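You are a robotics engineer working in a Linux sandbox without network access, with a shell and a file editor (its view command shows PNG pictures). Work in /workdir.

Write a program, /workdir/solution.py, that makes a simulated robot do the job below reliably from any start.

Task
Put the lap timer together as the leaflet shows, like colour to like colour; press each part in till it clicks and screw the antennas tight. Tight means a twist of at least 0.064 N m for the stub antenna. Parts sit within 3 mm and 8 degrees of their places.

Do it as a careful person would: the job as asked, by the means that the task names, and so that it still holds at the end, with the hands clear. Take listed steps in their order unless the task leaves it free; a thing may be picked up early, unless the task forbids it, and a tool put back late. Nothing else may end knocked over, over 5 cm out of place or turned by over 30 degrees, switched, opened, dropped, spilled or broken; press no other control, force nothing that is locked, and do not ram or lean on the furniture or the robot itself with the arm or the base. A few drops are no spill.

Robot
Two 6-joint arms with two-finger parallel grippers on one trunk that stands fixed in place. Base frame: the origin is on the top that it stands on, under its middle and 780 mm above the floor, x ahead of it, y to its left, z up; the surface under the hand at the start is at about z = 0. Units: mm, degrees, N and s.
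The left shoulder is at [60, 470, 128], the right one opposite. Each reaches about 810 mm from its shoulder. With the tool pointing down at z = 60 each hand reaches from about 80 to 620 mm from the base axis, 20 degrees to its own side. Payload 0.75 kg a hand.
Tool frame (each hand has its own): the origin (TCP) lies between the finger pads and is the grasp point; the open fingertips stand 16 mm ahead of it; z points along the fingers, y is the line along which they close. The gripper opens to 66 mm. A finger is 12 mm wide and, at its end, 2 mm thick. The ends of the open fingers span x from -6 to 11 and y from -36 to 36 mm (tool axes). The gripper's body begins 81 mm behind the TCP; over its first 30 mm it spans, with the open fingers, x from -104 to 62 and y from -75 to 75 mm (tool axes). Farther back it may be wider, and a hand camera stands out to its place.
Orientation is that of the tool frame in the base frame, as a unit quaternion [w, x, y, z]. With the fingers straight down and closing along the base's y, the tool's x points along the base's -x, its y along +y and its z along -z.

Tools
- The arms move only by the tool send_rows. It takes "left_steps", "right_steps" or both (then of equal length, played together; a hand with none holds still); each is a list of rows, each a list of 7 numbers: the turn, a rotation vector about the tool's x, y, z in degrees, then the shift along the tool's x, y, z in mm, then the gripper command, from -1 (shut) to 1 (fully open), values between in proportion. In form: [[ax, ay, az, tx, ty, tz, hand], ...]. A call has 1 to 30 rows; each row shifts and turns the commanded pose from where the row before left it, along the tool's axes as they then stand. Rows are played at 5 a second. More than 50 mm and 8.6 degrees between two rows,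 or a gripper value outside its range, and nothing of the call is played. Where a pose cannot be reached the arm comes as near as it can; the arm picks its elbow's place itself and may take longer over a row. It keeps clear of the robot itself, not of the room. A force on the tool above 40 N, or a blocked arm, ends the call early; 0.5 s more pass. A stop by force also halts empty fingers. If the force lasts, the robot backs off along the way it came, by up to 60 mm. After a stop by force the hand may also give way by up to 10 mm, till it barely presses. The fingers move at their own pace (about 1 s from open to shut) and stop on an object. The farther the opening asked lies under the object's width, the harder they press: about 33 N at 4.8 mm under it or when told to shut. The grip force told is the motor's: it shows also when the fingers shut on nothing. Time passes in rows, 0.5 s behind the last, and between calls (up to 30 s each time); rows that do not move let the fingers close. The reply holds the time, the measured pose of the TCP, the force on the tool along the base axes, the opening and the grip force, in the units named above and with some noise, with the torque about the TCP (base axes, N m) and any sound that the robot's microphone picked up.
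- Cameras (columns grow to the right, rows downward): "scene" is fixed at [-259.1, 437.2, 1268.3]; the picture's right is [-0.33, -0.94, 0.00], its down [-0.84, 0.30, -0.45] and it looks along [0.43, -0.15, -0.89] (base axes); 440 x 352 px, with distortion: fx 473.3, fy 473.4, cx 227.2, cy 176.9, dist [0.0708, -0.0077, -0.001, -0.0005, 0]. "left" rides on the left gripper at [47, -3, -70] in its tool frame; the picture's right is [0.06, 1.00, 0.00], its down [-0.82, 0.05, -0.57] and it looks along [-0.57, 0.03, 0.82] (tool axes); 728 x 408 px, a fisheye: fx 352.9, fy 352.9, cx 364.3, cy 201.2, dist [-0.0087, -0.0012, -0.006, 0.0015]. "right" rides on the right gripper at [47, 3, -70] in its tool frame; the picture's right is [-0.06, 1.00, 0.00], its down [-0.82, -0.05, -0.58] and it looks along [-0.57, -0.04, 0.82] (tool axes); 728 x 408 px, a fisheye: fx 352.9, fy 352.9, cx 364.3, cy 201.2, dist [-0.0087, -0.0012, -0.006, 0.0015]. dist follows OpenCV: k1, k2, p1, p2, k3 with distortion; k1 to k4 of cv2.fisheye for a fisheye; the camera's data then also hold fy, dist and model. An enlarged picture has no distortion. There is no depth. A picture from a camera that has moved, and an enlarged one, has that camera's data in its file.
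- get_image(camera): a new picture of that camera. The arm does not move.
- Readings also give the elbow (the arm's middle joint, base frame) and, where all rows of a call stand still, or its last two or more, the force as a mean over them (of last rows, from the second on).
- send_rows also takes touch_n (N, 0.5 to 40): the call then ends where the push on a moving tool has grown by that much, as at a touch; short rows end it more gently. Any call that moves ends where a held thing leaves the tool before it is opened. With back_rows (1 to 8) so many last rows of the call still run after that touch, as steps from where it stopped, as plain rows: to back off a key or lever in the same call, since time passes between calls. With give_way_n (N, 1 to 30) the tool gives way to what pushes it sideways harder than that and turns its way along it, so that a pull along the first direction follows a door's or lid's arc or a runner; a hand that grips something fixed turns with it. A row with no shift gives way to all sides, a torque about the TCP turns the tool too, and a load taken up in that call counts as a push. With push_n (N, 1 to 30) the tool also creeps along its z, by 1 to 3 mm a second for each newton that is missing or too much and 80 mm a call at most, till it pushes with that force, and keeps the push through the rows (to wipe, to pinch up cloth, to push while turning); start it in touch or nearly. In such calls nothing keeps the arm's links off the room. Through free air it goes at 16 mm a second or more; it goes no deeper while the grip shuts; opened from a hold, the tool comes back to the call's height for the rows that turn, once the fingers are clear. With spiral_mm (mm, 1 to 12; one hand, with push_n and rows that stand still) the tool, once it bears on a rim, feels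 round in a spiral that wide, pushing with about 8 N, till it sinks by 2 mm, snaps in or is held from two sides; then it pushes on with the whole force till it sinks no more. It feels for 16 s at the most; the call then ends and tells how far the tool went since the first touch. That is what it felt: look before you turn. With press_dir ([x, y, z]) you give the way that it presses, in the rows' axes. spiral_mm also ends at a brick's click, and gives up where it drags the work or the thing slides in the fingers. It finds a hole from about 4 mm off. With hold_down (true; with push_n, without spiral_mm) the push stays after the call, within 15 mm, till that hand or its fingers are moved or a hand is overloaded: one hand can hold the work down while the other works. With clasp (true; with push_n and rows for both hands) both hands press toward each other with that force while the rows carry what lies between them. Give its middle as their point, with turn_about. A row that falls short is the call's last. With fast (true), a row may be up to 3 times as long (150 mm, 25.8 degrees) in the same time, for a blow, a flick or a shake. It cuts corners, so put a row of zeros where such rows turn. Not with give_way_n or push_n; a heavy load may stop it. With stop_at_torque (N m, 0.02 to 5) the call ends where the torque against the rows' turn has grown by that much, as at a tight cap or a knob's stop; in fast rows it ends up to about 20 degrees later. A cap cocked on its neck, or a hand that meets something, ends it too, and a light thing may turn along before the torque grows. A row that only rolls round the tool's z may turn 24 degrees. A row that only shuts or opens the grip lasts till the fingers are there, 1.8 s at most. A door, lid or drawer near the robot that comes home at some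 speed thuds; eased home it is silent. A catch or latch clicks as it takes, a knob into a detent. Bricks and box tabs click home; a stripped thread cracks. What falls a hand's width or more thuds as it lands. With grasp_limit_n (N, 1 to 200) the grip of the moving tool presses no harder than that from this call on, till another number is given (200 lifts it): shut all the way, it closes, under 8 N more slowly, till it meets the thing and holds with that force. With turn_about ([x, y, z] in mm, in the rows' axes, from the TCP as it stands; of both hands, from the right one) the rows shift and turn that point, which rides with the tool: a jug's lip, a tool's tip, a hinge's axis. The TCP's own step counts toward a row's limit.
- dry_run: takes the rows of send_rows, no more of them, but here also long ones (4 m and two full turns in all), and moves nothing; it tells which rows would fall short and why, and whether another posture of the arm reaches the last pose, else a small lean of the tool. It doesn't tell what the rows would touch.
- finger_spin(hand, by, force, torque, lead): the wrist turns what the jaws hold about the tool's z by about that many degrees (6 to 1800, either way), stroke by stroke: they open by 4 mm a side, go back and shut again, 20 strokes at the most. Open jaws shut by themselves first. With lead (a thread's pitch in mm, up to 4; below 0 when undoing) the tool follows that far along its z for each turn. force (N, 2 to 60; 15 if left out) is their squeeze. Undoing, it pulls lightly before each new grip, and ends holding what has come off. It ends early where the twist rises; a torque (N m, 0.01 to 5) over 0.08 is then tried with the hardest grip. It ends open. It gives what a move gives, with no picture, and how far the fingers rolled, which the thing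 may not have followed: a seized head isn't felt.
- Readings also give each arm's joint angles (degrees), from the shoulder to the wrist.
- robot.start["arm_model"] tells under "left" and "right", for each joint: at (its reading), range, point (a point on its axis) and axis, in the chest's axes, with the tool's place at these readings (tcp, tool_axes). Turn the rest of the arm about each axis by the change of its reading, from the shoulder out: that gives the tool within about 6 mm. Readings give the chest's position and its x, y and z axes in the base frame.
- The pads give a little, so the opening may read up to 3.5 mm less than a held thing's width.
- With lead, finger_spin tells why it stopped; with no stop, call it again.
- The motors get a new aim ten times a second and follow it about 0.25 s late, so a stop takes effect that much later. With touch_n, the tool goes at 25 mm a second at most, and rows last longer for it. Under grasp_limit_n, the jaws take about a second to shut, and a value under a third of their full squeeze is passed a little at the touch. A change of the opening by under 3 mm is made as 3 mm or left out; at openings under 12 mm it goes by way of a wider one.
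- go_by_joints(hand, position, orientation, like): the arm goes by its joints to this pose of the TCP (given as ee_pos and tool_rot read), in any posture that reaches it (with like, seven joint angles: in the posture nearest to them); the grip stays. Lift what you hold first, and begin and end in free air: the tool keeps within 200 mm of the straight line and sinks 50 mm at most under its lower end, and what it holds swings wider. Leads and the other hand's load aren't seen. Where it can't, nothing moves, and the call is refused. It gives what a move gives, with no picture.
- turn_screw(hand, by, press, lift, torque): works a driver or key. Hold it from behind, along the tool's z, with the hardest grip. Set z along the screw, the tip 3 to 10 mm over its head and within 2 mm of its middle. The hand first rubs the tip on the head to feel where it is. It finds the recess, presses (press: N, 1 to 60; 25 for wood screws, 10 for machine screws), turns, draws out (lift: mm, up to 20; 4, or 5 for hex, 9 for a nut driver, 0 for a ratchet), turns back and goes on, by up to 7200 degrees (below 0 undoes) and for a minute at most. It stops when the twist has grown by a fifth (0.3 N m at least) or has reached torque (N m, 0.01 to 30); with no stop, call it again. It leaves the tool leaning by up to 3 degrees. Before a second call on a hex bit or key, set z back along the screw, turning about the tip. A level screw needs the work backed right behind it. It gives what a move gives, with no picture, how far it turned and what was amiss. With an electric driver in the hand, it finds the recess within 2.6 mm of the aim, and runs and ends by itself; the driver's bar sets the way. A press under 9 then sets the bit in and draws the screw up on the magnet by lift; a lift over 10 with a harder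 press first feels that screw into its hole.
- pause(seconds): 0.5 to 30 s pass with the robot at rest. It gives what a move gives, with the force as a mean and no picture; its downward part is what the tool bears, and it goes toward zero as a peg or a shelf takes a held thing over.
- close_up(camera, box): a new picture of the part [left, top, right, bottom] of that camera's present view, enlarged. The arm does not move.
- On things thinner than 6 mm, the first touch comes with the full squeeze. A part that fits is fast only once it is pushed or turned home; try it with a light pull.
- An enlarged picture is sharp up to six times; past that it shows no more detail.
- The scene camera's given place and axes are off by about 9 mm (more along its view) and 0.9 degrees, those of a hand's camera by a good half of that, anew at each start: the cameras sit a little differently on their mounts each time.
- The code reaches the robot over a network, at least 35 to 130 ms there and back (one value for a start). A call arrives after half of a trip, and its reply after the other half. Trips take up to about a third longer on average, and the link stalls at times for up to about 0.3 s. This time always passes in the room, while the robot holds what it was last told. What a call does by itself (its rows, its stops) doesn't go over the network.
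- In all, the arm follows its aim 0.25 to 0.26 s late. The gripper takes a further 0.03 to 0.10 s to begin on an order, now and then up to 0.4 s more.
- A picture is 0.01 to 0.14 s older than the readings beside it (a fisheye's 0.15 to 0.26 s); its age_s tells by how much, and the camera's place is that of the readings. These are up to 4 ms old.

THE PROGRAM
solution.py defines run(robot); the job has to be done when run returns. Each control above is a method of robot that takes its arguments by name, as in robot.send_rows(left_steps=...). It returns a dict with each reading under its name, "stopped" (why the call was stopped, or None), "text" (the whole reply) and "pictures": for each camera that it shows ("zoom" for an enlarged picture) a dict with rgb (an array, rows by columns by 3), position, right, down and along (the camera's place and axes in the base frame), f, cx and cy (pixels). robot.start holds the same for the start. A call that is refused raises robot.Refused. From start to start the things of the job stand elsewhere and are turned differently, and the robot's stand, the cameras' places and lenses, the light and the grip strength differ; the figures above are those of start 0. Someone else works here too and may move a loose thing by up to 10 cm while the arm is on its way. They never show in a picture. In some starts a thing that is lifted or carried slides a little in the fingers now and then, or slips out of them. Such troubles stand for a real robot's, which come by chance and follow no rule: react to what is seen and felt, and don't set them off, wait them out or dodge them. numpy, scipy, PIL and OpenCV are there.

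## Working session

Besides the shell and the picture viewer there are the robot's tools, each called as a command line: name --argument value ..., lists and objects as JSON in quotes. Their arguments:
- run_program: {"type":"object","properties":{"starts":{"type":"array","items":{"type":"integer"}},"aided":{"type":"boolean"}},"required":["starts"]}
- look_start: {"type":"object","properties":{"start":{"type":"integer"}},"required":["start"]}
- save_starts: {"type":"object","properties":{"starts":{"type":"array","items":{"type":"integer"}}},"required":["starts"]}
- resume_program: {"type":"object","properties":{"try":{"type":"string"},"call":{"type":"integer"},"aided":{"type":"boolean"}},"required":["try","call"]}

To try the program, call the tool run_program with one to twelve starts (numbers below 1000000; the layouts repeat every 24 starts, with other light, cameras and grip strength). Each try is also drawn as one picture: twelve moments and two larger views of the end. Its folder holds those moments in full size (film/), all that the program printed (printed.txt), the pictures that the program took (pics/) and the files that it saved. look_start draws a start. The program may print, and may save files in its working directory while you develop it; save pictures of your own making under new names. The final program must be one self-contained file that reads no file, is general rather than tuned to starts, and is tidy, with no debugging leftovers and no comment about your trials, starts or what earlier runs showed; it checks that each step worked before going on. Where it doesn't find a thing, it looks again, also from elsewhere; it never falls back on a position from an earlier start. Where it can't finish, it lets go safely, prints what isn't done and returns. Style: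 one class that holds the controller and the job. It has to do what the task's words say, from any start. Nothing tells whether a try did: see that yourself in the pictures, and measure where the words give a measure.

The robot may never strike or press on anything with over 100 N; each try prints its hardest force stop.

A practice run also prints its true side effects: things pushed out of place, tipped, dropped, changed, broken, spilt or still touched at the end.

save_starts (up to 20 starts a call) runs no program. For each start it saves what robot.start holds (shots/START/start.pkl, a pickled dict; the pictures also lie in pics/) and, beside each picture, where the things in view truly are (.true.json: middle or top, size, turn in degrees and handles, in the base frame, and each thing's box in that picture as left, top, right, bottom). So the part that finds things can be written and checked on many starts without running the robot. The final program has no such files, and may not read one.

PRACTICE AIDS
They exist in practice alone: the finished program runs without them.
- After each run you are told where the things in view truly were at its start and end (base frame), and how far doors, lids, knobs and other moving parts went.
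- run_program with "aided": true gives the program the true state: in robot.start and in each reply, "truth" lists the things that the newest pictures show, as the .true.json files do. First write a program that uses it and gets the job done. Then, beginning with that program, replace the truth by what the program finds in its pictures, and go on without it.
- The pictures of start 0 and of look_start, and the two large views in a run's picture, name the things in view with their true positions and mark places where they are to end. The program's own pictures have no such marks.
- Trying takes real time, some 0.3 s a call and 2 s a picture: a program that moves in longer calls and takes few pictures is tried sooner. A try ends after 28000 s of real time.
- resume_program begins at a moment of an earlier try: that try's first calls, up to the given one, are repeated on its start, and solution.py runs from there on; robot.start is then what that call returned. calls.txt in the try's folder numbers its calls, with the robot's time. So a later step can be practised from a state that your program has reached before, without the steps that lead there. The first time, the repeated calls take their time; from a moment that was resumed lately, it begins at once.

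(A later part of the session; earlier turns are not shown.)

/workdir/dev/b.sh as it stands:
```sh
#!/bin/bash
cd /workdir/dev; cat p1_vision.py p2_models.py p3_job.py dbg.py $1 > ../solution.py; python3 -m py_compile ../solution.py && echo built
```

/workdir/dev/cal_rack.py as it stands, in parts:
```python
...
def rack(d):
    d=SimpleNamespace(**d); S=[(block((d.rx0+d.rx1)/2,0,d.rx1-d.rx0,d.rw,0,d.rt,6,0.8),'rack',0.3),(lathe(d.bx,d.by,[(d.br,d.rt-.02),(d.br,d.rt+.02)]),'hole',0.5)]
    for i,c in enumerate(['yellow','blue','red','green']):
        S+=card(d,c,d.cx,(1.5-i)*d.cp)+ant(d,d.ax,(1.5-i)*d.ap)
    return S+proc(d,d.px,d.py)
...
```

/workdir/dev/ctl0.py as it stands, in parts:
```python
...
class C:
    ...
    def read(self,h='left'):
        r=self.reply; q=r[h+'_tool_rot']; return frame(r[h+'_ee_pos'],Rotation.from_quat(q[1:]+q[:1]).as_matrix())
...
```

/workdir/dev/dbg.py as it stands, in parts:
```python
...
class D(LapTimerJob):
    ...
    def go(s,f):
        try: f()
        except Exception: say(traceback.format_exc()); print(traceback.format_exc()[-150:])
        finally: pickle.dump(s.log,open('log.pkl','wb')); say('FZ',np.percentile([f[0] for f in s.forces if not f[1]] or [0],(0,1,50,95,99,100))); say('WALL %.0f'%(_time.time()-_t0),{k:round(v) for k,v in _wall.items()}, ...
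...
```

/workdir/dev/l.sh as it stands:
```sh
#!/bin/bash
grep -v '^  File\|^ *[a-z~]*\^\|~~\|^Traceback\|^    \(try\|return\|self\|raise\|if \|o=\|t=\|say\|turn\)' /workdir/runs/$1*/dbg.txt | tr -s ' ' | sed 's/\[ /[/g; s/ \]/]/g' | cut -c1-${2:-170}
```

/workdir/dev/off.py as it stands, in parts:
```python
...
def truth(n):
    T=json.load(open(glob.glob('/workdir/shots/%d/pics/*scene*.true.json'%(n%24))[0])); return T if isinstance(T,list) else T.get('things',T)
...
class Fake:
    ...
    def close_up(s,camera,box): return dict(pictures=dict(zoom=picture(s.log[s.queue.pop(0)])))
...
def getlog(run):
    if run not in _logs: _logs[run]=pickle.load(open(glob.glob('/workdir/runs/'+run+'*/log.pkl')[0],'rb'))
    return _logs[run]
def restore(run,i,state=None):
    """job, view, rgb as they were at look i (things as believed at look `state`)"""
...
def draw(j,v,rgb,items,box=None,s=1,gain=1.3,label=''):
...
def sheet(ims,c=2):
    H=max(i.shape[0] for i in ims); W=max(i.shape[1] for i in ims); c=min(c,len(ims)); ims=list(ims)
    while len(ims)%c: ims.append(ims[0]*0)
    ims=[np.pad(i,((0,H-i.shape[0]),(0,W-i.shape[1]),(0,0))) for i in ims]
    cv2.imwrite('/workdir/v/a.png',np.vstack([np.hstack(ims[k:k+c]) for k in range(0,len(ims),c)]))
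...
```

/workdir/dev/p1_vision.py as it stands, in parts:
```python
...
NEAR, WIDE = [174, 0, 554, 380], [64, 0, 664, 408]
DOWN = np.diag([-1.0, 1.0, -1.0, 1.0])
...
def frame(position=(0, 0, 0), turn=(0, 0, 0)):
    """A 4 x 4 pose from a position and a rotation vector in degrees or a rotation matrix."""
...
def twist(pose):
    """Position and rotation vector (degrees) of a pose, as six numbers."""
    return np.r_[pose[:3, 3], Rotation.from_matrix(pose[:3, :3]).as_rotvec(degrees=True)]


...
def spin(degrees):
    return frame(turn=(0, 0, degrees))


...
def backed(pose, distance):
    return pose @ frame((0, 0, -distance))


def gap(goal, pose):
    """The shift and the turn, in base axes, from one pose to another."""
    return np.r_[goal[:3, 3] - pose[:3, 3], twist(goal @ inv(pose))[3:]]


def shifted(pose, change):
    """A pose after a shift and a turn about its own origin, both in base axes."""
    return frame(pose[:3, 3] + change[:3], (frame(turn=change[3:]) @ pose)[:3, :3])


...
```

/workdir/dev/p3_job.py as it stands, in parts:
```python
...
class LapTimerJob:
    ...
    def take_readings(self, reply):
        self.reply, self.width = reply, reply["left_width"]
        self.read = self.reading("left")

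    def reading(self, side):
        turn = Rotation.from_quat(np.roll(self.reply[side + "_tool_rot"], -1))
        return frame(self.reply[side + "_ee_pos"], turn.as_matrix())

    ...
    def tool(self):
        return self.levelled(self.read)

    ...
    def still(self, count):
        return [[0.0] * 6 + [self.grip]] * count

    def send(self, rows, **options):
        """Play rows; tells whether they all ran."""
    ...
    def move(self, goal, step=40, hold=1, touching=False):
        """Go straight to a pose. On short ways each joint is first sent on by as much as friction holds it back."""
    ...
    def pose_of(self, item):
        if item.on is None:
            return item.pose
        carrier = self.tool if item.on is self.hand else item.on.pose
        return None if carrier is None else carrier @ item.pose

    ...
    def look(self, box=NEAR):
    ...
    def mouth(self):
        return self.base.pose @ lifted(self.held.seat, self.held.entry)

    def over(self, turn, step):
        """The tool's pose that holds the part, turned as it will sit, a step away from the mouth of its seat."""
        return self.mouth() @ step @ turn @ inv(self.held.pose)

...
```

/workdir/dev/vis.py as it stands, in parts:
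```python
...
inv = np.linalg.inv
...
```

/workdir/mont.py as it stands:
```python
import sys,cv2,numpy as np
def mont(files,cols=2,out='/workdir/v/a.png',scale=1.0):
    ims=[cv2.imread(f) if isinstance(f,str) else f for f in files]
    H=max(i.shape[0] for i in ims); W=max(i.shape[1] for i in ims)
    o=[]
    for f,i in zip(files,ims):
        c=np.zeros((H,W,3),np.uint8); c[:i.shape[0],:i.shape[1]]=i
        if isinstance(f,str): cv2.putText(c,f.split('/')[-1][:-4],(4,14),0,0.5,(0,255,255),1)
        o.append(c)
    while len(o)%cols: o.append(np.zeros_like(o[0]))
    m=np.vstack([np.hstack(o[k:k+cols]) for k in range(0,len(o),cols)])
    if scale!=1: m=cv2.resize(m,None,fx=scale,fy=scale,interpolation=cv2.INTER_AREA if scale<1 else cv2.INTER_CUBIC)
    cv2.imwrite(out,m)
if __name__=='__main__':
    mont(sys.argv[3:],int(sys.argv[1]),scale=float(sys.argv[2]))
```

```bash
cd /workdir/dev; ./l.sh 037_start37 150| awk '/===== antenna/{c++} c>=1' | grep -v 'held\|peck' | head -24; cat > t.py <<'E'
from off import *
ims=[]
for i in (80,81,83,90,120,121):
    j,v,rgb=restore('037_start37',i); ims.append(draw(j,v,rgb,[j.rack] if j.rack.pose is not None else [],s=0.5,label=str(i)))
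sheet(ims,3)
for t in truth(13): print(t['name'],t['centre'],t['yaw'])
E
python3 t.py
```

```text
===== antenna #492 p121
 grip cost 2 tool [368.8 148.8 72.5 0. 0. -74.7] open 34 0.3s
 travelled 6s #495 t 730.0 tool [368.2 147.1 128.6 0.3 0.2 -74.5] F [0.3, -0.56, 2.54] T [0.13, 0.13, 0.0] w 34.6 elb 356.0
 p121 rack 0.07 505 [289.7 79.4 0.3] lean [-1.2 -0.3] rise 1.8 multi 0.07 FAILED
 p121 seek rack 0.73 [266.4 105.4 2. 1. 1.9 86.5] 3s
 p121 sight 0.13/189 0.21/206 [79.5 69. 4.5 0. 0. 0.]
TROUBLE the antenna is not where it was
===== antenna #497 p122
 travelled 2s #498 t 737.3 tool [291.9 78.3 203.6 -0.6 -0.7 -35.4] F [-0.73, 1.62, -3.31] T [-0.22, -0.01, -0.02] w 65.9 elb 334.9
 p122 base 0.91 305 [290.3 294.9 -2.1] lean [-1.9 -0.6] rise 3.1 
 p122 seek rack 0.21 [430.2 116.8 -6.5 4.3 1.3 -178.6] 9s
 p122 seek rack 0.21 [430.2 116.8 -6.5 4.3 1.3 -178.6] 10s
 travelled 14s #500 t 756.0 tool [289. 78.7 200.5 -0.3 0.1 35.2] F [2.19, -3.13, 0.38] T [-0.2, -0.03, 0.0] w 65.9 elb 335.1
 p123 base 0.80 127 [290.2 295.1 -1.9] lean [-1.8 -0.7] rise 2.9 
 p123 seek rack 0.18 [263. 251.8 0.4 0.5 1.7 -1.2] 6s
 p123 seek rack 0.18 [263. 251.8 0.4 0.5 1.7 -1.2] 6s
 travelled 10s #502 t 769.7 tool [287.7 79.5 199.4 -0.1 -0.1 -69.4] F [1.89, -3.72, 0.98] T [0.06, 0.06, 0.02] w 65.9 elb 336.1
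 p124 base 0.75 169 [286.7 291.8 -1.8] lean [-2.2 -0.6] rise -4.8 multi 0.59 
 p124 seek rack 0.35 [254.5 238.6 -4.3 -1.7 1.8 6.3] 11s
 p124 seek rack 0.35 [254.5 238.6 -4.3 -1.7 1.8 6.3] 12s
 travelled 14s #504 t 792.1 tool [302. 289. 204. 0.2 0.1 -35.4] F [4.21, -3.56, 1.87] T [0.09, 0.2, -0.01] w 65.9 elb 466.8
 p125 base 0.87 421 [289.8 296.9 -2.] lean [-1.2 -0.2] rise 0.3 
 p125 seek rack 0.25 [365.9 75.6 -1.4 -0.9 1.2 143.8] 1s
 p125 seek rack 0.25 [365.9 75.6 -1.4 -0.9 1.2 143.8] 1s
red receiver card [211.0, 52.0, 24.0] -89.0
yellow receiver card [210.0, 144.0, 24.0] -89.0
green receiver card [212.0, 6.0, 24.0] -89.0
blue receiver card [210.0, 98.0, 24.0] -89.0
processor card [255.0, 118.0, 24.0] -89.0
round beeper [150.0, -13.0, 11.0] 143.0
purple cell [401.0, 63.0, 9.0] -88.0
purple cell [288.0, 111.0, 22.0] 90.0
timer hood [320.0, 479.0, 32.0] 160.0
stub antenna [370.0, 147.0, 39.0] -89.0
stub antenna [370.0, 101.0, 39.0] -89.0
stub antenna [371.0, 55.0, 39.0] -89.0
stub antenna [372.0, 9.0, 39.0] -89.0
timer parts rack [289.0, 76.0, 10.0] -89.0
timer base [297.0, 290.0, 18.0] -90.0
flight battery [367.0, -250.0, 19.0] -90.0
```

View /workdir/v/a.png

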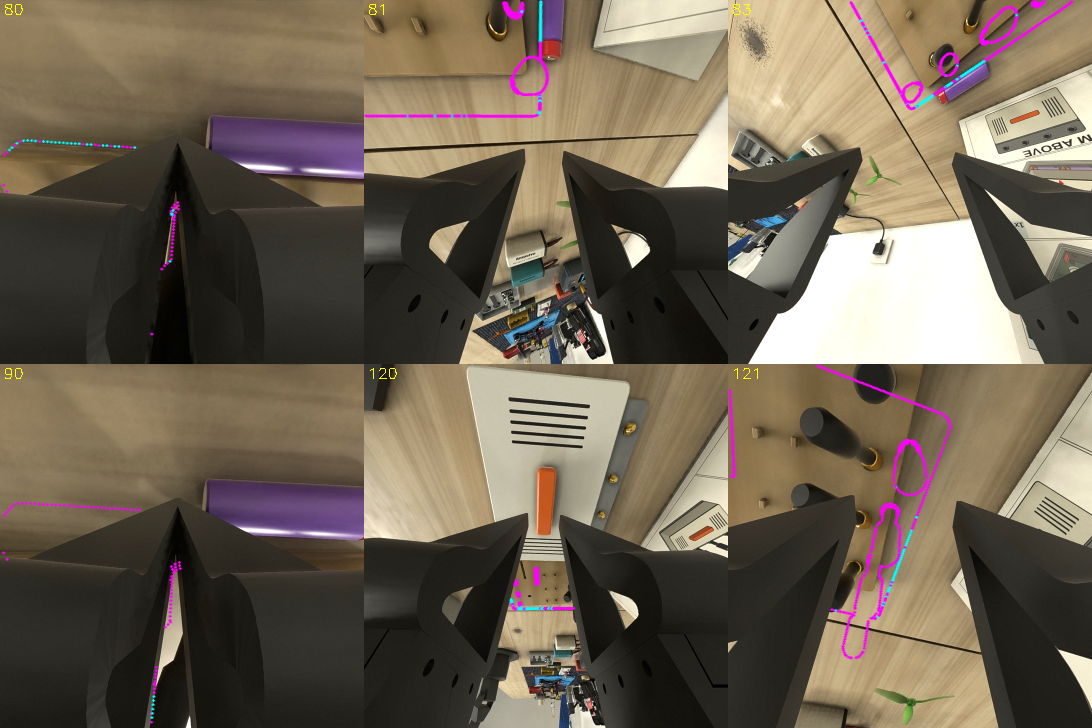

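```bash
cd /workdir/runs/037_start37; ls; sed -n 312,326p calls.txt | cut -c1-420; cat printed.txt | tail -5 | cut -c1-200
```

```text
calls.txt
dbg.txt
film
film.png
log.pkl
pics
printed.txt
solution.py
start.pkl
312 439.7 s send_rows
313 439.9 s close_up
314 441.3 s send_rows
315 442.5 s send_rows
316 443.8 s send_rows
317 443.9 s close_up
318 449.1 s send_rows
319 450.3 s send_rows
320 452.6 s send_rows
321 455.9 s send_rows
322 458.5 s send_rows
323 459.9 s send_rows
324 460.0 s close_up
325 460.6 s close_up
326 462.3 s send_rows
Trouble: the rack was not found.
Trouble: the rack was not found.
Trouble: the rack was not found.
Trouble: the rack was not found.
Not fitted: antenna, antenna, antenna, antenna.
```

```bash
cd /workdir/runs/037_start37; ls film pics | head -30; cd /workdir/dev; cat > t.py <<'E'
from off import *
log=getlog('037_start37')
for i in (79,80,81,89,90,91):
    l=log[i]; print(i,l['call'],twist(l['read']@DOWN),l['q'],l['lean'],l['rise'])
print([ (n,twist(p)) for n,p,o in log[80]['things'] if n in('leaflet','wall','rack')])
E
python3 t.py; python3 show.py 037_start37 76 78 80 81 82 86 -raw -c 3 -s 0.5
```

```text
film:
00_0s.png
01_63s.png
02_99s.png
03_152s.png
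04_239s.png
05_381s.png
06_534s.png
07_730s.png
08_912s.png
09_1146s.png
10_1366s.png
11_1629s.png

pics:
000_left.json
000_left.png
000_right.json
000_right.png
000_scene.json
000_scene.png
003_zoom.json
003_zoom.png
004_zoom.json
004_zoom.png
007_zoom.json
007_zoom.png
009_zoom.json
009_zoom.png
011_zoom.json
79 313 [395.3 106.8  26.    4.2  -5.9 179.7] [47.5, 37.9, 0.0, 72.3, -0.6, 74.4, -132.4] [-1.2  0.   0. ] 1.8610455066656897
80 317 [ 393.8  107.6   25.3   -4.8    5.8 -179.7] [47.4, 37.8, 0.0, 72.6, -0.2, 74.4, -132.5] [-1.2  0.   0. ] 1.8610455066656897
81 324 [370.1 -38.7  89.9  17.8 -12.1 -89.4] [64.7, 53.6, 0.0, 32.6, -18.7, 88.8, -26.2] [-1.2  0.   0. ] 1.8610455066656897
89 351 [ 396.7  108.1   26.9  -11.     3.6 -179. ] [45.6, 39.3, 0.0, 69.8, 3.6, 77.5, -134.8] [-1.2 -0.3  0. ] 1.8264103419814006
90 356 [ 395.3  107.1   26.2  -11.1    3.5 -179.2] [45.8, 39.3, 0.0, 70.0, 3.6, 77.3, -134.8] [-1.2 -0.3  0. ] 1.8264103419814006
91 363 [376.  -37.4  93.8  14.2  -9.1 -89.3] [62.8, 59.2, 0.0, 20.0, -14.7, 96.7, -29.4] [-1.2  0.   0. ] 1.8610455066656897
[('rack', array([289.7,  79.4,   0. ,   0. ,   0. ,   0.3])), ('wall', array([350., 640.,   0.,   0.,   0.,  90.])), ('leaflet', array([460., 256.,   0.,   0.,   0.,  -4.]))]
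(728, 728, 3)
```

View /workdir/v/a.png

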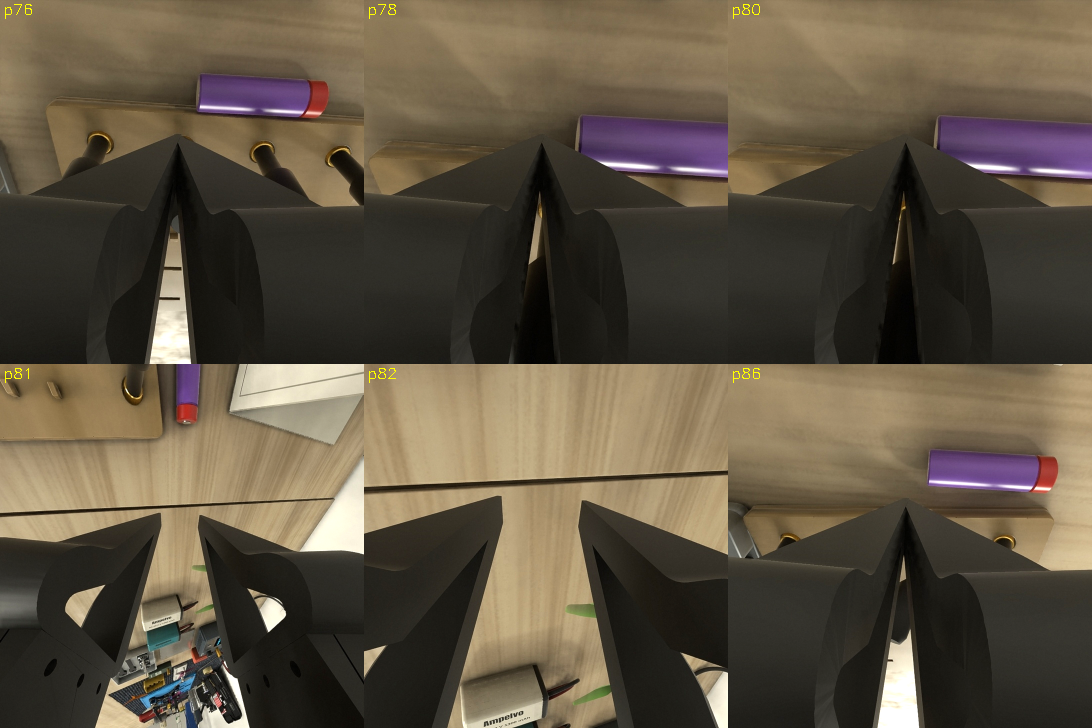

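```bash
cd /workdir/dev; cat > x5.py <<'E'
def run(robot):
    j=D(robot,'037_start37',318)
    def tr(t):
        T=robot.get_image(camera='scene')['truth']+robot.get_image(camera='left')['truth']
        print(t,twist(j.tool@DOWN),sorted({(x['name'][-6:],*x['centre'],x['yaw']) for x in T if 'cell' in x['name'] or 'rack' in x['name']}))
    def f():
        tr('after shove'); j.look(WIDE)
        j.move(backed(j.tool,50)); tr('back'); j.look(WIDE)
    j.go(f)
E
./b.sh x5.py
```

```text
built
```

resume_program --try "037_start37" --call 318 --aided true

```text
start 37: the program ran to its end; ended at 451 s after 7 calls; force stops 0; side effects: none; picture: runs/038_start37/film.png
truly, at the start (base frame, mm): red receiver card middle [211.0, 52.0, 24.0], turned -89.0 degrees; yellow receiver card middle [210.0, 144.0, 24.0], turned -89.0 degrees; green receiver card middle [212.0, 6.0, 24.0], turned -89.0 degrees; blue receiver card middle [210.0, 98.0, 24.0], turned -89.0 degrees; processor card middle [255.0, 118.0, 24.0], turned -89.0 degrees; round beeper middle [150.0, -13.0, 11.0], turned 143.0 degrees; purple cell middle [401.0, 63.0, 9.0], turned -88.0 degrees; purple cell middle [288.0, 111.0, 22.0], turned 90.0 degrees; timer hood middle [320.0, 479.0, 32.0], turned 160.0 degrees; stub antenna middle [370.0, 147.0, 39.0], turned -89.0 degrees; stub antenna middle [370.0, 101.0, 39.0], turned -89.0 degrees; stub antenna middle [371.0, 55.0, 39.0], turned -89.0 degrees; stub antenna middle [372.0, 9.0, 39.0], turned -89.0 degrees; timer parts rack middle [289.0, 76.0, 10.0], turned -89.0 degrees; timer leaflet middle [556.0, 249.0, 133.0], turned -93.0 degrees; timer base middle [297.0, 290.0, 18.0], turned -90.0 degrees
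truly, at the end (base frame, mm): red receiver card middle [310.0, 352.0, 31.0], turned -92.0 degrees; yellow receiver card middle [309.0, 314.0, 32.0], turned -92.0 degrees; green receiver card middle [308.0, 276.0, 32.0], turned -91.0 degrees; blue receiver card middle [307.0, 238.0, 32.0], turned -91.0 degrees; processor card middle [275.0, 323.0, 31.0], turned -91.0 degrees; round beeper middle [275.0, 245.0, 23.0], turned 125.0 degrees; purple cell middle [401.0, 63.0, 9.0], turned -88.0 degrees; purple cell middle [239.0, 336.0, 23.0], turned -91.0 degrees; timer hood middle [320.0, 479.0, 32.0], turned 160.0 degrees; stub antenna middle [369.0, 147.0, 39.0], turned -89.0 degrees; stub antenna middle [370.0, 101.0, 39.0], turned -90.0 degrees; stub antenna middle [371.0, 55.0, 39.0], turned -89.0 degrees; stub antenna middle [372.0, 9.0, 39.0], turned -89.0 degrees; timer parts rack middle [289.0, 76.0, 10.0], turned -89.0 degrees; anticlockwise spare propeller middle [482.0, -191.0, 4.0], turned -90.0 degrees; spare motor middle [311.0, -453.0, 20.0], turned -35.0 degrees
after shove [ 402.8    6.    40.7   -4.6    3.4 -179.7] [('e cell', 239.0, 336.0, 23.0, -91.0), ('e cell', 401.0, 63.0, 9.0, -88.0), ('s rack', 289.0, 76.0, 10.0, -89.0)]
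back [ 402.9    5.5   72.5   -4.6    3.2 -179.8] [('e cell', 239.0, 336.0, 23.0, -91.0), ('e cell', 401.0, 63.0, 9.0, -88.0), ('s rack', 289.0, 76.0, 10.0, -89.0)]
```

```bash
cd /workdir/dev; cat > x5.py <<'E'
def run(robot):
    j=D(robot,'037_start37',317)
    def tr(t):
        T=robot.get_image(camera='left')['truth']
        print(t,twist(j.read@DOWN),j.reply['left_force'],j.reply['left_torque'],j.reply['left_joint angles'],sorted({(x['name'][-6:],*x['centre'],x['yaw']) for x in T if 'cell' in x['name'] or 'rack' in x['name']}))
    def f():
        j.send(j.still(3)); tr('start'); print(j.reply['text'][-300:])
        row=[0,0,0,*(np.array([0,-5,0])@j.read[:3,:3]).tolist(),-1]
        for k in range(7):
            j.send([row]*3); tr(k); j.look(NEAR)
    j.go(f)
E
./b.sh x5.py
```

```text
built
```

resume_program --try "037_start37" --call 317 --aided true

```text
start 37: the program ran to its end; ended at 456 s after 23 calls; force stops 0; side effects: none; picture: runs/039_start37/film.png
truly, at the start (base frame, mm): red receiver card middle [211.0, 52.0, 24.0], turned -89.0 degrees; yellow receiver card middle [210.0, 144.0, 24.0], turned -89.0 degrees; green receiver card middle [212.0, 6.0, 24.0], turned -89.0 degrees; blue receiver card middle [210.0, 98.0, 24.0], turned -89.0 degrees; processor card middle [255.0, 118.0, 24.0], turned -89.0 degrees; round beeper middle [150.0, -13.0, 11.0], turned 143.0 degrees; purple cell middle [401.0, 63.0, 9.0], turned -88.0 degrees; purple cell middle [288.0, 111.0, 22.0], turned 90.0 degrees; timer hood middle [320.0, 479.0, 32.0], turned 160.0 degrees; stub antenna middle [370.0, 147.0, 39.0], turned -89.0 degrees; stub antenna middle [370.0, 101.0, 39.0], turned -89.0 degrees; stub antenna middle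 [371.0, 55.0, 39.0], turned -89.0 degrees; stub antenna middle [372.0, 9.0, 39.0], turned -89.0 degrees; timer parts rack middle [289.0, 76.0, 10.0], turned -89.0 degrees; timer leaflet middle [556.0, 249.0, 133.0], turned -93.0 degrees; timer base middle [297.0, 290.0, 18.0], turned -90.0 degrees
truly, at the end (base frame, mm): red receiver card middle [310.0, 352.0, 31.0], turned -92.0 degrees; yellow receiver card middle [309.0, 314.0, 32.0], turned -92.0 degrees; green receiver card middle [308.0, 276.0, 32.0], turned -91.0 degrees; blue receiver card middle [307.0, 238.0, 32.0], turned -91.0 degrees; processor card middle [275.0, 323.0, 31.0], turned -91.0 degrees; round beeper middle [275.0, 245.0, 23.0], turned 125.0 degrees; purple cell middle [401.0, 63.0, 9.0], turned -88.0 degrees; purple cell middle [239.0, 336.0, 23.0], turned -91.0 degrees; timer hood middle [320.0, 479.0, 32.0], turned 160.0 degrees; stub antenna middle [369.0, 147.0, 39.0], turned -89.0 degrees; stub antenna middle [370.0, 101.0, 39.0], turned -90.0 degrees; stub antenna middle [371.0, 55.0, 39.0], turned -89.0 degrees; stub antenna middle [372.0, 9.0, 39.0], turned -89.0 degrees; timer parts rack middle [289.0, 76.0, 10.0], turned -89.0 degrees; anticlockwise spare propeller middle [482.0, -191.0, 4.0], turned -90.0 degrees; spare motor middle [311.0, -453.0, 20.0], turned -35.0 degrees
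start [ 396.   105.8   25.6   -4.9    5.6 -179.7] [0.1, 0.1, -3.7] [-0.12, -0.16, 0.01] [47.4, 37.8, 0.0, 72.6, -0.2, 74.4, -132.5] [('e cell', 239.0, 336.0, 23.0, -91.0), ('e cell', 401.0, 63.0, 9.0, -88.0), ('s rack', 289.0, 76.0, 10.0, -89.0)]
]
right_width: 65.9
right_gripper_force: 0.1
right_joint angles: [9.7, -21.8, 0.0, 106.6, 1.1, 95.2, 9.6]
right_elbow: [4.9, -479.1, 429.1]
left joints allow a turn about the tool's z of: [40.0, -300.0]
chest position: [0.1, 0.1, 128.0]
chest axes: [[1.0, 0.0, 0.0], [0.0, 1.0, 0.0], [0.0, 0.0, 1.0]]
0 [ 400.9   90.6   37.3   -3.2    4.1 -179.6] [-6.1, 7.0, -0.2] [-0.11, -0.15, -0.05] [48.1, 38.9, 0.0, 68.0, -0.2, 76.5, -131.5] [('e cell', 239.0, 336.0, 23.0, -91.0), ('e cell', 401.0, 63.0, 9.0, -88.0), ('s rack', 289.0, 76.0, 10.0, -89.0)]
1 [ 400.7   74.7   37.8   -3.2    4.3 -179.7] [-6.1, 8.1, 0.1] [-0.05, -0.18, -0.05] [49.3, 41.6, 0.0, 63.1, -0.2, 78.8, -130.5] [('e cell', 239.0, 336.0, 23.0, -91.0), ('e cell', 401.0, 63.0, 9.0, -88.0), ('s rack', 289.0, 76.0, 10.0, -89.0)]
2 [ 400.9   61.4   37.2   -3.2    4.3 -179.6] [-6.4, 7.7, -0.3] [-0.1, -0.18, -0.05] [50.2, 44.1, 0.0, 58.5, -0.2, 80.9, -129.4] [('e cell', 239.0, 336.0, 23.0, -91.0), ('e cell', 401.0, 63.0, 9.0, -88.0), ('s rack', 289.0, 76.0, 10.0, -89.0)]
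3 [ 401.2   45.9   38.1   -3.2    4.3 -179.7] [-7.8, 8.7, 0.6] [-0.12, -0.2, -0.02] [51.2, 47.3, 0.0, 52.4, -0.1, 83.8, -128.5] [('e cell', 239.0, 336.0, 23.0, -91.0), ('e cell', 401.0, 63.0, 9.0, -88.0), ('s rack', 289.0, 76.0, 10.0, -89.0)]
4 [ 401.9   30.7   37.8   -3.2    4.3 -179.6] [-7.7, 10.2, -1.3] [-0.09, -0.14, 0.0] [52.1, 51.0, 0.0, 45.4, -0.1, 87.1, -127.5] [('e cell', 239.0, 336.0, 23.0, -91.0), ('e cell', 401.0, 63.0, 9.0, -88.0), ('s rack', 289.0, 76.0, 10.0, -89.0)]
5 [ 401.6   15.4   38.2   -3.2    4.5 -179.7] [-9.0, 11.8, -0.7] [-0.14, -0.17, -0.01] [53.1, 55.7, 0.0, 36.4, 0.0, 91.5, -126.7] [('e cell', 239.0, 336.0, 23.0, -91.0), ('e cell', 401.0, 63.0, 9.0, -88.0), ('s rack', 289.0, 76.0, 10.0, -89.0)]
6 [ 401.7    0.3   38.7   -3.2    4.5 -179.5] [-6.4, 9.3, -0.4] [-0.08, -0.21, 0.01] [54.0, 63.0, 0.0, 21.8, 0.0, 98.7, -125.7] [('e cell', 239.0, 336.0, 23.0, -91.0), ('e cell', 401.0, 63.0, 9.0, -88.0), ('s rack', 289.0, 76.0, 10.0, -89.0)]
```

```bash
cd /workdir/dev; for n in 29 33 56; do echo "## $n"; ./l.sh 037_start$n 150| grep -B12 'did not get' | grep -v 'base\|rack\|seek'; done; grep -h FZ ../runs/037*/dbg.txt
```

```text
## 29
 grip cost 134 tool [447.5 10.4 21. -27.9 -9.9 -101.9] open 27 3.8s
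 ! call 267 ['left hand out of reach, approached as far as the arm can: row 11 (row 11: the arm is stretched; short by 9.0 mm and 2.0 degrees)']
 travelled 8s #268 t 354.5 tool [467.1 44.1 85.8 -28.2 -9. -101.4] F [10.2, -8.04, 1.31] T [0.17, 0.07, -0.05] w 28.5 elb 297.2
 grip cost 133 DETOUR tool [424.2 -27.8 19.1 26.9 -14.2 -100.6] open 27 6.2s
 travelled 10s #273 t 365.6 tool [392.5 -30.7 91.1 27.2 -13.1 -100.3] F [5.7, -12.53, 1.28] T [0.14, 0.13, 0.04] w 28.5 elb 216.0
 p71 sight 0.75/255 0.75/251 [438.3 -0.9 7.2 0. 2.2 164.7]
 p72 sight 0.61/345 0.48/330 [438.6 -0.9 7.5 0. 2.4 164.4]
 BEARS [-10.0, 10.6, 18.4] #284
 p73 sight 0.73/358 0.64/346 [437.5 0.1 8.4 0.1 2.6 164.5]
TROUBLE the hand did not get to the cell
--
===== cell #328 p84
 grip cost 139 DETOUR tool [199.7 134. 19.8 -13.7 5.9 64.2] open 27 7.8s
 travelled 11s #330 t 471.5 tool [199.5 153.7 109.6 -15.6 5. 64.1] F [2.92, -6.02, 0.21] T [0.18, 0.05, 0.01] w 27.0 elb 446.1
 grip cost 34 tool [197.5 166.5 17.9 -7.6 -2.6 67.] open 40 0.2s
 travelled 2s #333 t 474.3 tool [188.1 172.2 107.1 -8.5 -2.3 67.] F [-1.47, 5.09, -1.51] T [-0.2, 0.03, -0.04] w 40.0 elb 439.9
 p86 sight 0.98/399 [200.4 165.2 8.8 1.2 1.2 156.9]
 p87 sight 0.94/500 [200.5 165.5 9.8 1.4 2.1 156.8]
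 BEARS [-2.0, 1.9, 13.3] #338
 p88 sight 0.79/565 0.78/577 [200.3 165.7 10.4 1.6 3.1 156.8]
TROUBLE the hand did not get to the cell
## 33
 grip cost 130 SHOVE -1 tool [299.3 -42. 24.1 5.5 -15.5 -1.6] open 0 7.5s
 travelled 10s #217 t 297.8 tool [278.7 -50.8 113.9 5.7 -16.6 -1.9] F [-3.0, 8.7, -1.46] T [-0.19, 0.03, -0.05] w 0.0 elb 228.9
 grip cost 312 DETOUR tool [365.7 -47.5 10.7 -51.5 -22.3 162.8] open 27 5.4s
 travelled 13s #222 t 312.9 tool [320.7 -66.2 78.8 -52. -22.2 163.2] F [0.11, -1.16, 2.2] T [0.11, -0.02, 0.07] w 26.9 elb 193.1
 p63 sight 0.98/367 [351.2 -39.4 3.7 3.1 2.2 88.2]
 p64 sight 0.99/401 [350.4 -39.2 3.9 2.9 2. 88.2]
 p65 sight 0.72/474 0.50/467 [351. -39.3 4.4 2.1 1.2 88.]
 p66 sight 0.69/450 0.51/464 [350.6 -39. 4. 2.2 1.3 88.2]
 p67 sight 0.67/419 0.51/412 [350.1 -39. 3.9 1.6 0.7 88.]
TROUBLE the hand did not get to the cell
## 56
===== cell #229 p63
 grip cost 95 DETOUR tool [176.4 180.9 21.6 -0.1 -0.2 2.6] open 27 3.1s
 travelled 5s #230 t 300.1 tool [176.5 181.5 106.3 -0.4 -0.8 2.7] F [-0.44, 0.66, -3.96] T [-0.17, 0.02, 0.04] w 27.4 elb 437.0
 grip cost 92 tool [194.6 183.4 16.6 -32.1 7.7 -4.8] open 27 2.2s
 travelled 3s #233 t 304.8 tool [209.2 223.6 93.8 -32.3 7.8 -5.] F [4.36, -3.69, -0.8] T [0.02, -0.19, 0.04] w 27.4 elb 486.0
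 p65 sight 0.68/338 0.76/332 [179.3 180.5 -1.9 -1.3 0.7 -91.5]
 p66 sight 0.69/514 0.48/508 [178.3 179.4 -0.2 -1. 0.4 -91.3]
 BEARS [-2.4, 17.2, 25.1] #241
 p67 sight 0.58/565 0.39/552 [178.8 178.7 0.8 -0.7 0.1 -91.1]
TROUBLE the hand did not get to the cell
--
===== cell #315 p85
 grip cost 141 DETOUR tool [147.8 -24.7 22.3 20.1 16.3 76.2] open 27 6.3s
 travelled 9s #317 t 425.0 tool [185.5 -31.6 105. 18.6 14.8 76.7] F [-3.81, 9.76, -1.65] T [-0.15, -0.17, 0.04] w 26.8 elb 234.0
 grip cost 98 tool [155.1 17.2 11.4 -1.2 16.1 76.4] open 27 3.4s
 travelled 4s #320 t 430.9 tool [171.3 32.3 86.7 -0. 16.3 76.7] F [2.61, -6.83, -0.72] T [0.18, 0.12, 0.01] w 26.8 elb 328.0
 p87 sight 0.86/409 [149.9 8.8 4.3 0.9 3.6 164.5]
 p88 sight 0.98/508 [149.5 7.5 7.1 0.7 2.3 164.2]
 BEARS [0.8, 6.4, 22.1] #328
 p89 sight 0.99/534 [150.2 7.1 8.3 0.4 0.4 164.1]
TROUBLE the hand did not get to the cell
===== cell #330 p90
 grip cost 126 tool [154. 7.1 20.7 13.7 10.8 73.5] open 27 7.4s
 travelled 5s #332 t 447.8 tool [177. -0.2 114.1 12.5 11.3 73.5] F [-2.66, 7.26, -1.28] T [-0.16, 0.03, 0.05] w 26.8 elb 273.0
 grip cost 140 DETOUR tool [149.9 -11.4 17.3 1.5 20.3 76.5] open 27 9.6s
 travelled 6s #335 t 456.9 tool [173.1 3. 89.7 2.5 19.8 76.7] F [3.21, -8.8, -0.81] T [0.17, -0.01, -0.05] w 26.8 elb 304.0
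 p92 sight 0.95/340 [151.9 8.7 5.8 7.4 3.9 165.6]
 p93 sight 0.98/429 [151.2 7.8 6.8 6.9 0.7 164.9]
 BEARS [4.5, -12.0, 14.6] #346
 p94 sight 0.81/478 0.60/486 [151.5 9.7 5.6 6.7 -1.4 164.8]
TROUBLE the hand did not get to the cell
FZ [-6.9 -6.2 -1.8  3.1  4.8 18.4]
FZ [-6.1 -5.6 -0.5  3.2  5.5 13.8]
FZ [-6.4 -5.8 -0.7  3.7 11.7 17.1]
FZ [-5.9 -5.3 -0.8  3.3  6.  13.2]
FZ [-6.1 -5.8 -0.7  3.   3.5  5.5]
FZ [-6.1 -5.3 -0.5  3.6  4.6  9.2]
FZ [-5.9 -5.6 -0.8  3.3  3.5  3.9]
FZ [-6.8 -6.5 -0.4  5.3 13.7 34.9]
FZ [-5.9 -4.9 -0.4  3.5  4.8  8.8]
FZ [-5.7 -5.4 -0.9  3.3  3.7  4.2]
FZ [-6.3 -5.3 -0.6  3.4  4.   4.3]
FZ [-7.1 -5.9 -0.6  3.7  4.2  4.6]
```

```bash
cd /workdir/dev; cat > x5.py <<'E'
def run(robot):
    j=D(robot,'037_start29',408)
    def right(goal):
        start=j.reading('right'); way=gap(goal,start)
        n=1+int(max(norm(way[:3])/45,norm(way[3:])/8))
        rows=j.rows([shifted(start,c) for c in np.linspace(0,way,n+1)])
        rows=[r[:6]+[1.0] for r in rows]
        j.take_readings(robot.send_rows(right_steps=rows+[[0]*6+[1.0]]*2)); print(j.reply['text'][-200:] if j.reply['stopped'] else '',twist(j.reading('right')@DOWN))
    def tr(t):
        T=robot.get_image(camera='right')['truth']
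        print(t,twist(inv(j.mouth())@j.pose_of(j.held)),j.reply['left_force'],[(x['name'][-4:],*x['centre'],x['yaw'],x['tilt']) for x in T if 'hood' in x['name'] or 'base' in x['name']])
        p=robot.close_up(camera='right',box=[244,40,484,220])['pictures']['zoom']; cv2.imwrite('r_%s.png'%t,p['rgb'][...,::-1])
    def f():
        right(frame((330,30,170),(40,0,0))@spin(90)@DOWN)
        cv2.imwrite('r_all.png',robot.get_image(camera='right')['pictures']['right']['rgb'][...,::-1])
        part=j.held; turn=min(part.turns,key=lambda t:norm(gap(j.over(t,frame()),j.tool)[3:]))
        tr('0')
        for k,step in enumerate(part.path[1:]):
            j.move(j.over(turn,step),1.5,touching=True); tr(str(k+1))
    j.go(f)
E
./b.sh x5.py
```

```text
built
```

resume_program --try "037_start29" --call 408 --aided true

```text
start 29: the program ran to its end; ended at 600 s after 13 calls; force stops 0; side effects: lt hood is still touched; lt hood does not stay where it was left; picture: runs/040_start29/film.png
truly, at the start (base frame, mm): red receiver card middle [243.0, 60.0, 24.0], turned -94.0 degrees; yellow receiver card middle [250.0, 152.0, 24.0], turned -94.0 degrees; green receiver card middle [240.0, 15.0, 24.0], turned -94.0 degrees; blue receiver card middle [247.0, 106.0, 24.0], turned -94.0 degrees; processor card middle [293.0, 122.0, 24.0], turned -94.0 degrees; round beeper middle [222.0, 279.0, 11.0], turned 138.0 degrees; purple cell middle [438.0, 0.0, 9.0], turned 72.0 degrees; purple cell middle [199.0, 160.0, 9.0], turned 62.0 degrees; timer hood middle [285.0, 488.0, 32.0], turned 145.0 degrees; stub antenna middle [409.0, 141.0, 39.0], turned -94.0 degrees; stub antenna middle [406.0, 95.0, 39.0], turned -94.0 degrees; stub antenna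 middle [403.0, 49.0, 39.0], turned -94.0 degrees; stub antenna middle [400.0, 3.0, 39.0], turned -94.0 degrees; timer parts rack middle [323.0, 78.0, 10.0], turned -94.0 degrees; timer base middle [347.0, 290.0, 18.0], turned -90.0 degrees; timer leaflet middle [590.0, 302.0, 133.0], turned -87.0 degrees
truly, at the end (base frame, mm): red receiver card middle [362.0, 349.0, 31.0], turned -89.0 degrees; yellow receiver card middle [362.0, 311.0, 31.0], turned -90.0 degrees; green receiver card middle [363.0, 273.0, 32.0], turned -90.0 degrees; blue receiver card middle [362.0, 235.0, 31.0], turned -90.0 degrees; processor card middle [328.0, 319.0, 31.0], turned -90.0 degrees; round beeper middle [330.0, 241.0, 23.0], turned 140.0 degrees; purple cell middle [292.0, 331.0, 23.0], turned -91.0 degrees; purple cell middle [292.0, 253.0, 23.0], turned -90.0 degrees; timer hood middle [324.0, 292.0, 46.0], turned 90.0 degrees; stub antenna middle [401.0, 151.0, 39.0], turned -93.0 degrees; stub antenna middle [399.0, 105.0, 39.0], turned -93.0 degrees; stub antenna middle [396.0, 59.0, 39.0], turned -93.0 degrees; stub antenna middle [393.0, 13.0, 39.0], turned -93.0 degrees; timer base middle [344.0, 292.0, 18.0], turned -90.0 degrees; timer parts rack middle [316.0, 87.0, 10.0], turned -93.0 degrees; timer leaflet middle [590.0, 302.0, 133.0], turned -87.0 degrees
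 [330.8  25.9 164.1  30.3 -30.5  86.2]
0 [-2.6 -1.2  8.8  2.1 -2.9 -0.4] [-3.6, 1.7, -1.7] [('hood', 319.0, 292.0, 58.0, 90.0, 4), ('base', 344.0, 292.0, 18.0, -90.0, 0)]
1 [-0.  -3.7  1.3  2.1 -2.9 -0.2] [0.8, -0.8, 1.5] [('hood', 322.0, 290.0, 51.0, 90.0, 4), ('base', 344.0, 292.0, 18.0, -90.0, 0)]
2 [ 1.6 -2.5  1.   2.  -3.  -0.1] [4.0, -5.7, -2.6] [('hood', 324.0, 292.0, 51.0, 90.0, 5), ('base', 344.0, 292.0, 18.0, -90.0, 0)]
3 [-0.4 -2.9 -3.5 -0.2 -0.4 -0.2] [-4.8, -0.5, 8.7] [('hood', 324.0, 292.0, 46.0, 90.0, 2), ('base', 344.0, 292.0, 18.0, -90.0, 0)]
```

```bash
cd /workdir/runs/040_start29; python3 -c "
import cv2,numpy as np
I=[cv2.resize(cv2.imread('r_%d.png'%k),(560,420)) for k in range(4)]
A=cv2.resize(cv2.imread('r_all.png'),(1120,628))
cv2.imwrite('/workdir/v/a.png',np.vstack([np.hstack(I[:2]),np.hstack(I[2:]),A[:400]]))"
```

```text
(no output)
```

View /workdir/v/a.png

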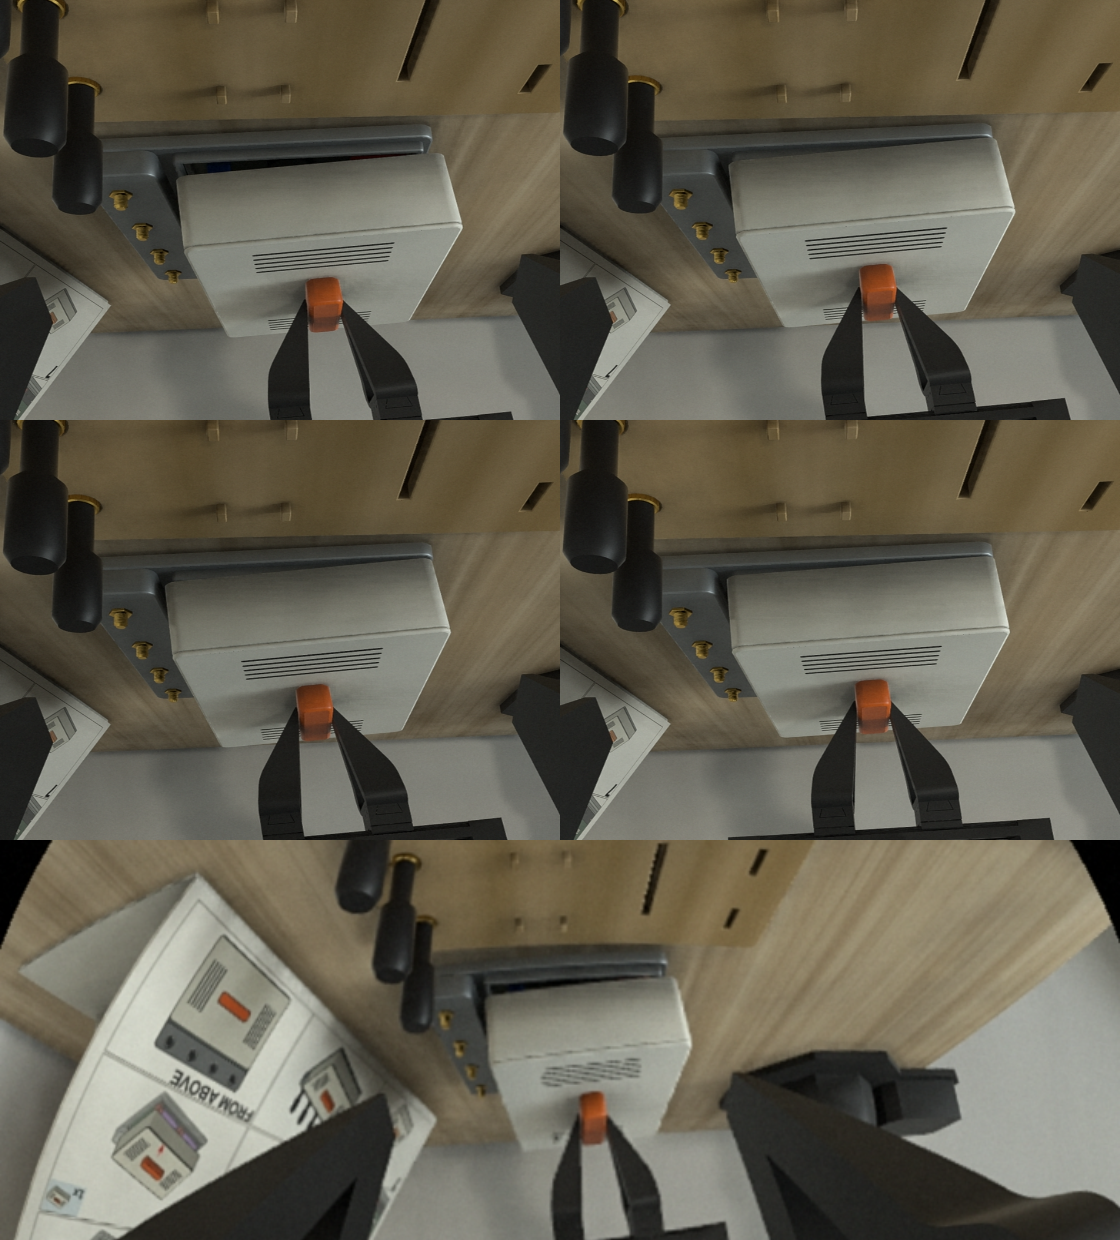

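```bash
cd /workdir/dev; cat > t.py <<'E'
from off import *
ims=[]
for i in (114,120,121):
    j,v,rgb=restore('037_start56',i); ims.append(draw(j,v,rgb,[j.base,j.hood,j.room[0]],s=0.5,label=str(i)))
for i in (117,118,119):
    j,v,rgb=restore('037_start35',i); ims.append(draw(j,v,rgb,[j.base,j.hood,j.room[0]],s=0.5,label='35 '+str(i)))
sheet(ims,3)
E
python3 t.py; ./l.sh 037_start35 | awk '/===== hood/{c++} c==1' | tail -14; sed -n 443,449p ../runs/037_start56/calls.txt;  ./l.sh 037_start56 | grep ' base ' | cut -c1-60 | awk 'NR%6==0'
```

```text
 p114 sight 0.84/788 0.69/761 [314. 519.8 1.8 0.2 -1.1 156.9]
 p115 sight 0.85/795 [314.4 519.9 1.7 0. -1.1 156.9]
 p116 sight 0.83/767 0.68/740 [314.1 520. 1.7 0.3 -1.2 156.9]
 grip #452 t 620.5 tool [313.2 517.5 68.3 0.7 0.6 -113.1] F [4.34, 0.72, -0.49] T [0.09, -0.09, -0.02] w 15.4 elb 471.1
 travelled 11s #457 t 629.2 tool [199.7 292.2 134.9 -1.3 -0.3 -87.7] F [0.38, 0.41, 1.3] T [0.22, 0.1, 0.0] w 15.4 elb 516.1
 p117 base 0.68 198 [292.8 302.3 3.1] lean [-1.6 -0.1] rise 0.7 
 held 0.90 0.90/5 [-0.1 -0.2 -66.8 0.2 -0.3 -90.] miss [-76.8 -5. 51.3] h 51.3
 p118 base 1.00 0 [292.8 302.3 3.1] lean [-1.6 -0.1] rise 0.7 
 held 0.91 0.91/5 [-0.1 -0.1 -66.7 0.2 -0.2 -90.] miss [-0. 0.7 49.9] h 49.9
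 p119 base 1.00 0 [292.8 302.3 3.1] lean [-1.6 -0.1] rise 0.7 
 held 0.91 0.91/5 [-0.1 -0.1 -66.7 0.2 -0.2 -90.] miss [-0.9 -0.2 22.7] h 22.7
 p120 base 0.19 49 [292.8 302.3 3.1] lean [-1.5 -0.6] rise 1.0 multi 0.19 FAILED
 p120 seek base 0.00 None 0s
TROUBLE the base is not where it was
443 616.6 s send_rows
444 618.2 s send_rows
445 620.5 s send_rows
446 622.9 s send_rows
447 624.2 s send_rows
448 624.3 s close_up
449 630.0 s send_rows
 p8 base 0.95 378 [293.7 295.7 -4.9] lean [-2.8 0.7] rise 0.
 p17 base 0.94 419 [296.8 293. -5.1] lean [-3.2 0.8] rise -0
 p26 base 0.92 336 [300.1 294.7 -4.8] lean [-2.8 1.] rise 0.
 p36 base 0.86 313 [302.3 293.2 -5.7] lean [-3. 0.8] rise -1
 p45 base 0.74 341 [292.7 293.9 -7.1] lean [-2.9 0.5] rise -
 p58 base 0.82 266 [300.3 293.5 -7.] lean [-2.8 0.7] rise -0
 p68 base 0.87 74 [306.6 284.5 -8.2] lean [-3. 0.4] rise -1.
 p83 base 0.70 238 [289.5 290.3 -8.4] lean [-3.2 1.] rise -0
 p102 base 0.62 313 [302.8 284.3 -7.3] lean [-2.4 0.7] rise 
 p113 base 0.75 263 [297.4 289.7 -7.9] lean [-2.5 0.6] rise 
 p122 seek base 0.00 None 0s
 p125 seek base 0.00 None 0s
 p128 seek base 0.00 None 3s
 p131 seek base 0.00 None 0s
 p134 seek base 0.00 None 0s
 p137 seek base 0.00 None 0s
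 p140 seek base 0.20 [282. 302.3 1.4 0.2 -0.4 -6.7] 3s
 p142 seek base 0.00 None 0s
 p145 seek base 0.00 None 0s
 p148 seek base 0.00 None 3s
 p151 seek base 0.00 None 0s
 p154 seek base 0.00 None 0s
 p157 seek base 0.00 None 0s
 p160 seek base 0.14 [280.2 299.4 1. -0. 1.3 -5.2] 3s
 p162 seek base 0.00 None 0s
 p165 seek base 0.00 None 0s
 p168 seek base 0.00 [354.4 -304.8 3.5 -0. 1.6 -3.3] 2s
 p171 seek base 0.00 None 0s
 p174 seek base 0.00 None 0s
 p177 seek base 0.00 None 0s
 p180 seek base 0.15 [282.1 300.6 1.3 -0.3 0.3 -6.6] 1s
 p183 seek base 0.00 None 0sTraceback (most recent call last):
  File "/workdir/dev/t.py", line 4, in <module>
    j,v,rgb=restore('037_start56',i); ims.append(draw(j,v,rgb,[j.base,j.hood,j.room[0]],s=0.5,label=str(i)))
                                                 ~~~~^^^^^^^^^^^^^^^^^^^^^^^^^^^^^^^^^^^^^^^^^^^^^^^^^^^^^^
  File "/workdir/dev/off.py", line 40, in draw
    p=inv(v.camera)@j.pose_of(it); m=outline(v,j.whole(it),p,j.backdrop(v,it)); px=project(v,apply(p,m.points))
      ~~~~~~~~~~~~~^~~~~~~~~~~~~~
ValueError: matmul: Input operand 1 does not have enough dimensions (has 0, gufunc core with signature (n?,k),(k,m?)->(n?,m?) requires 1)
```

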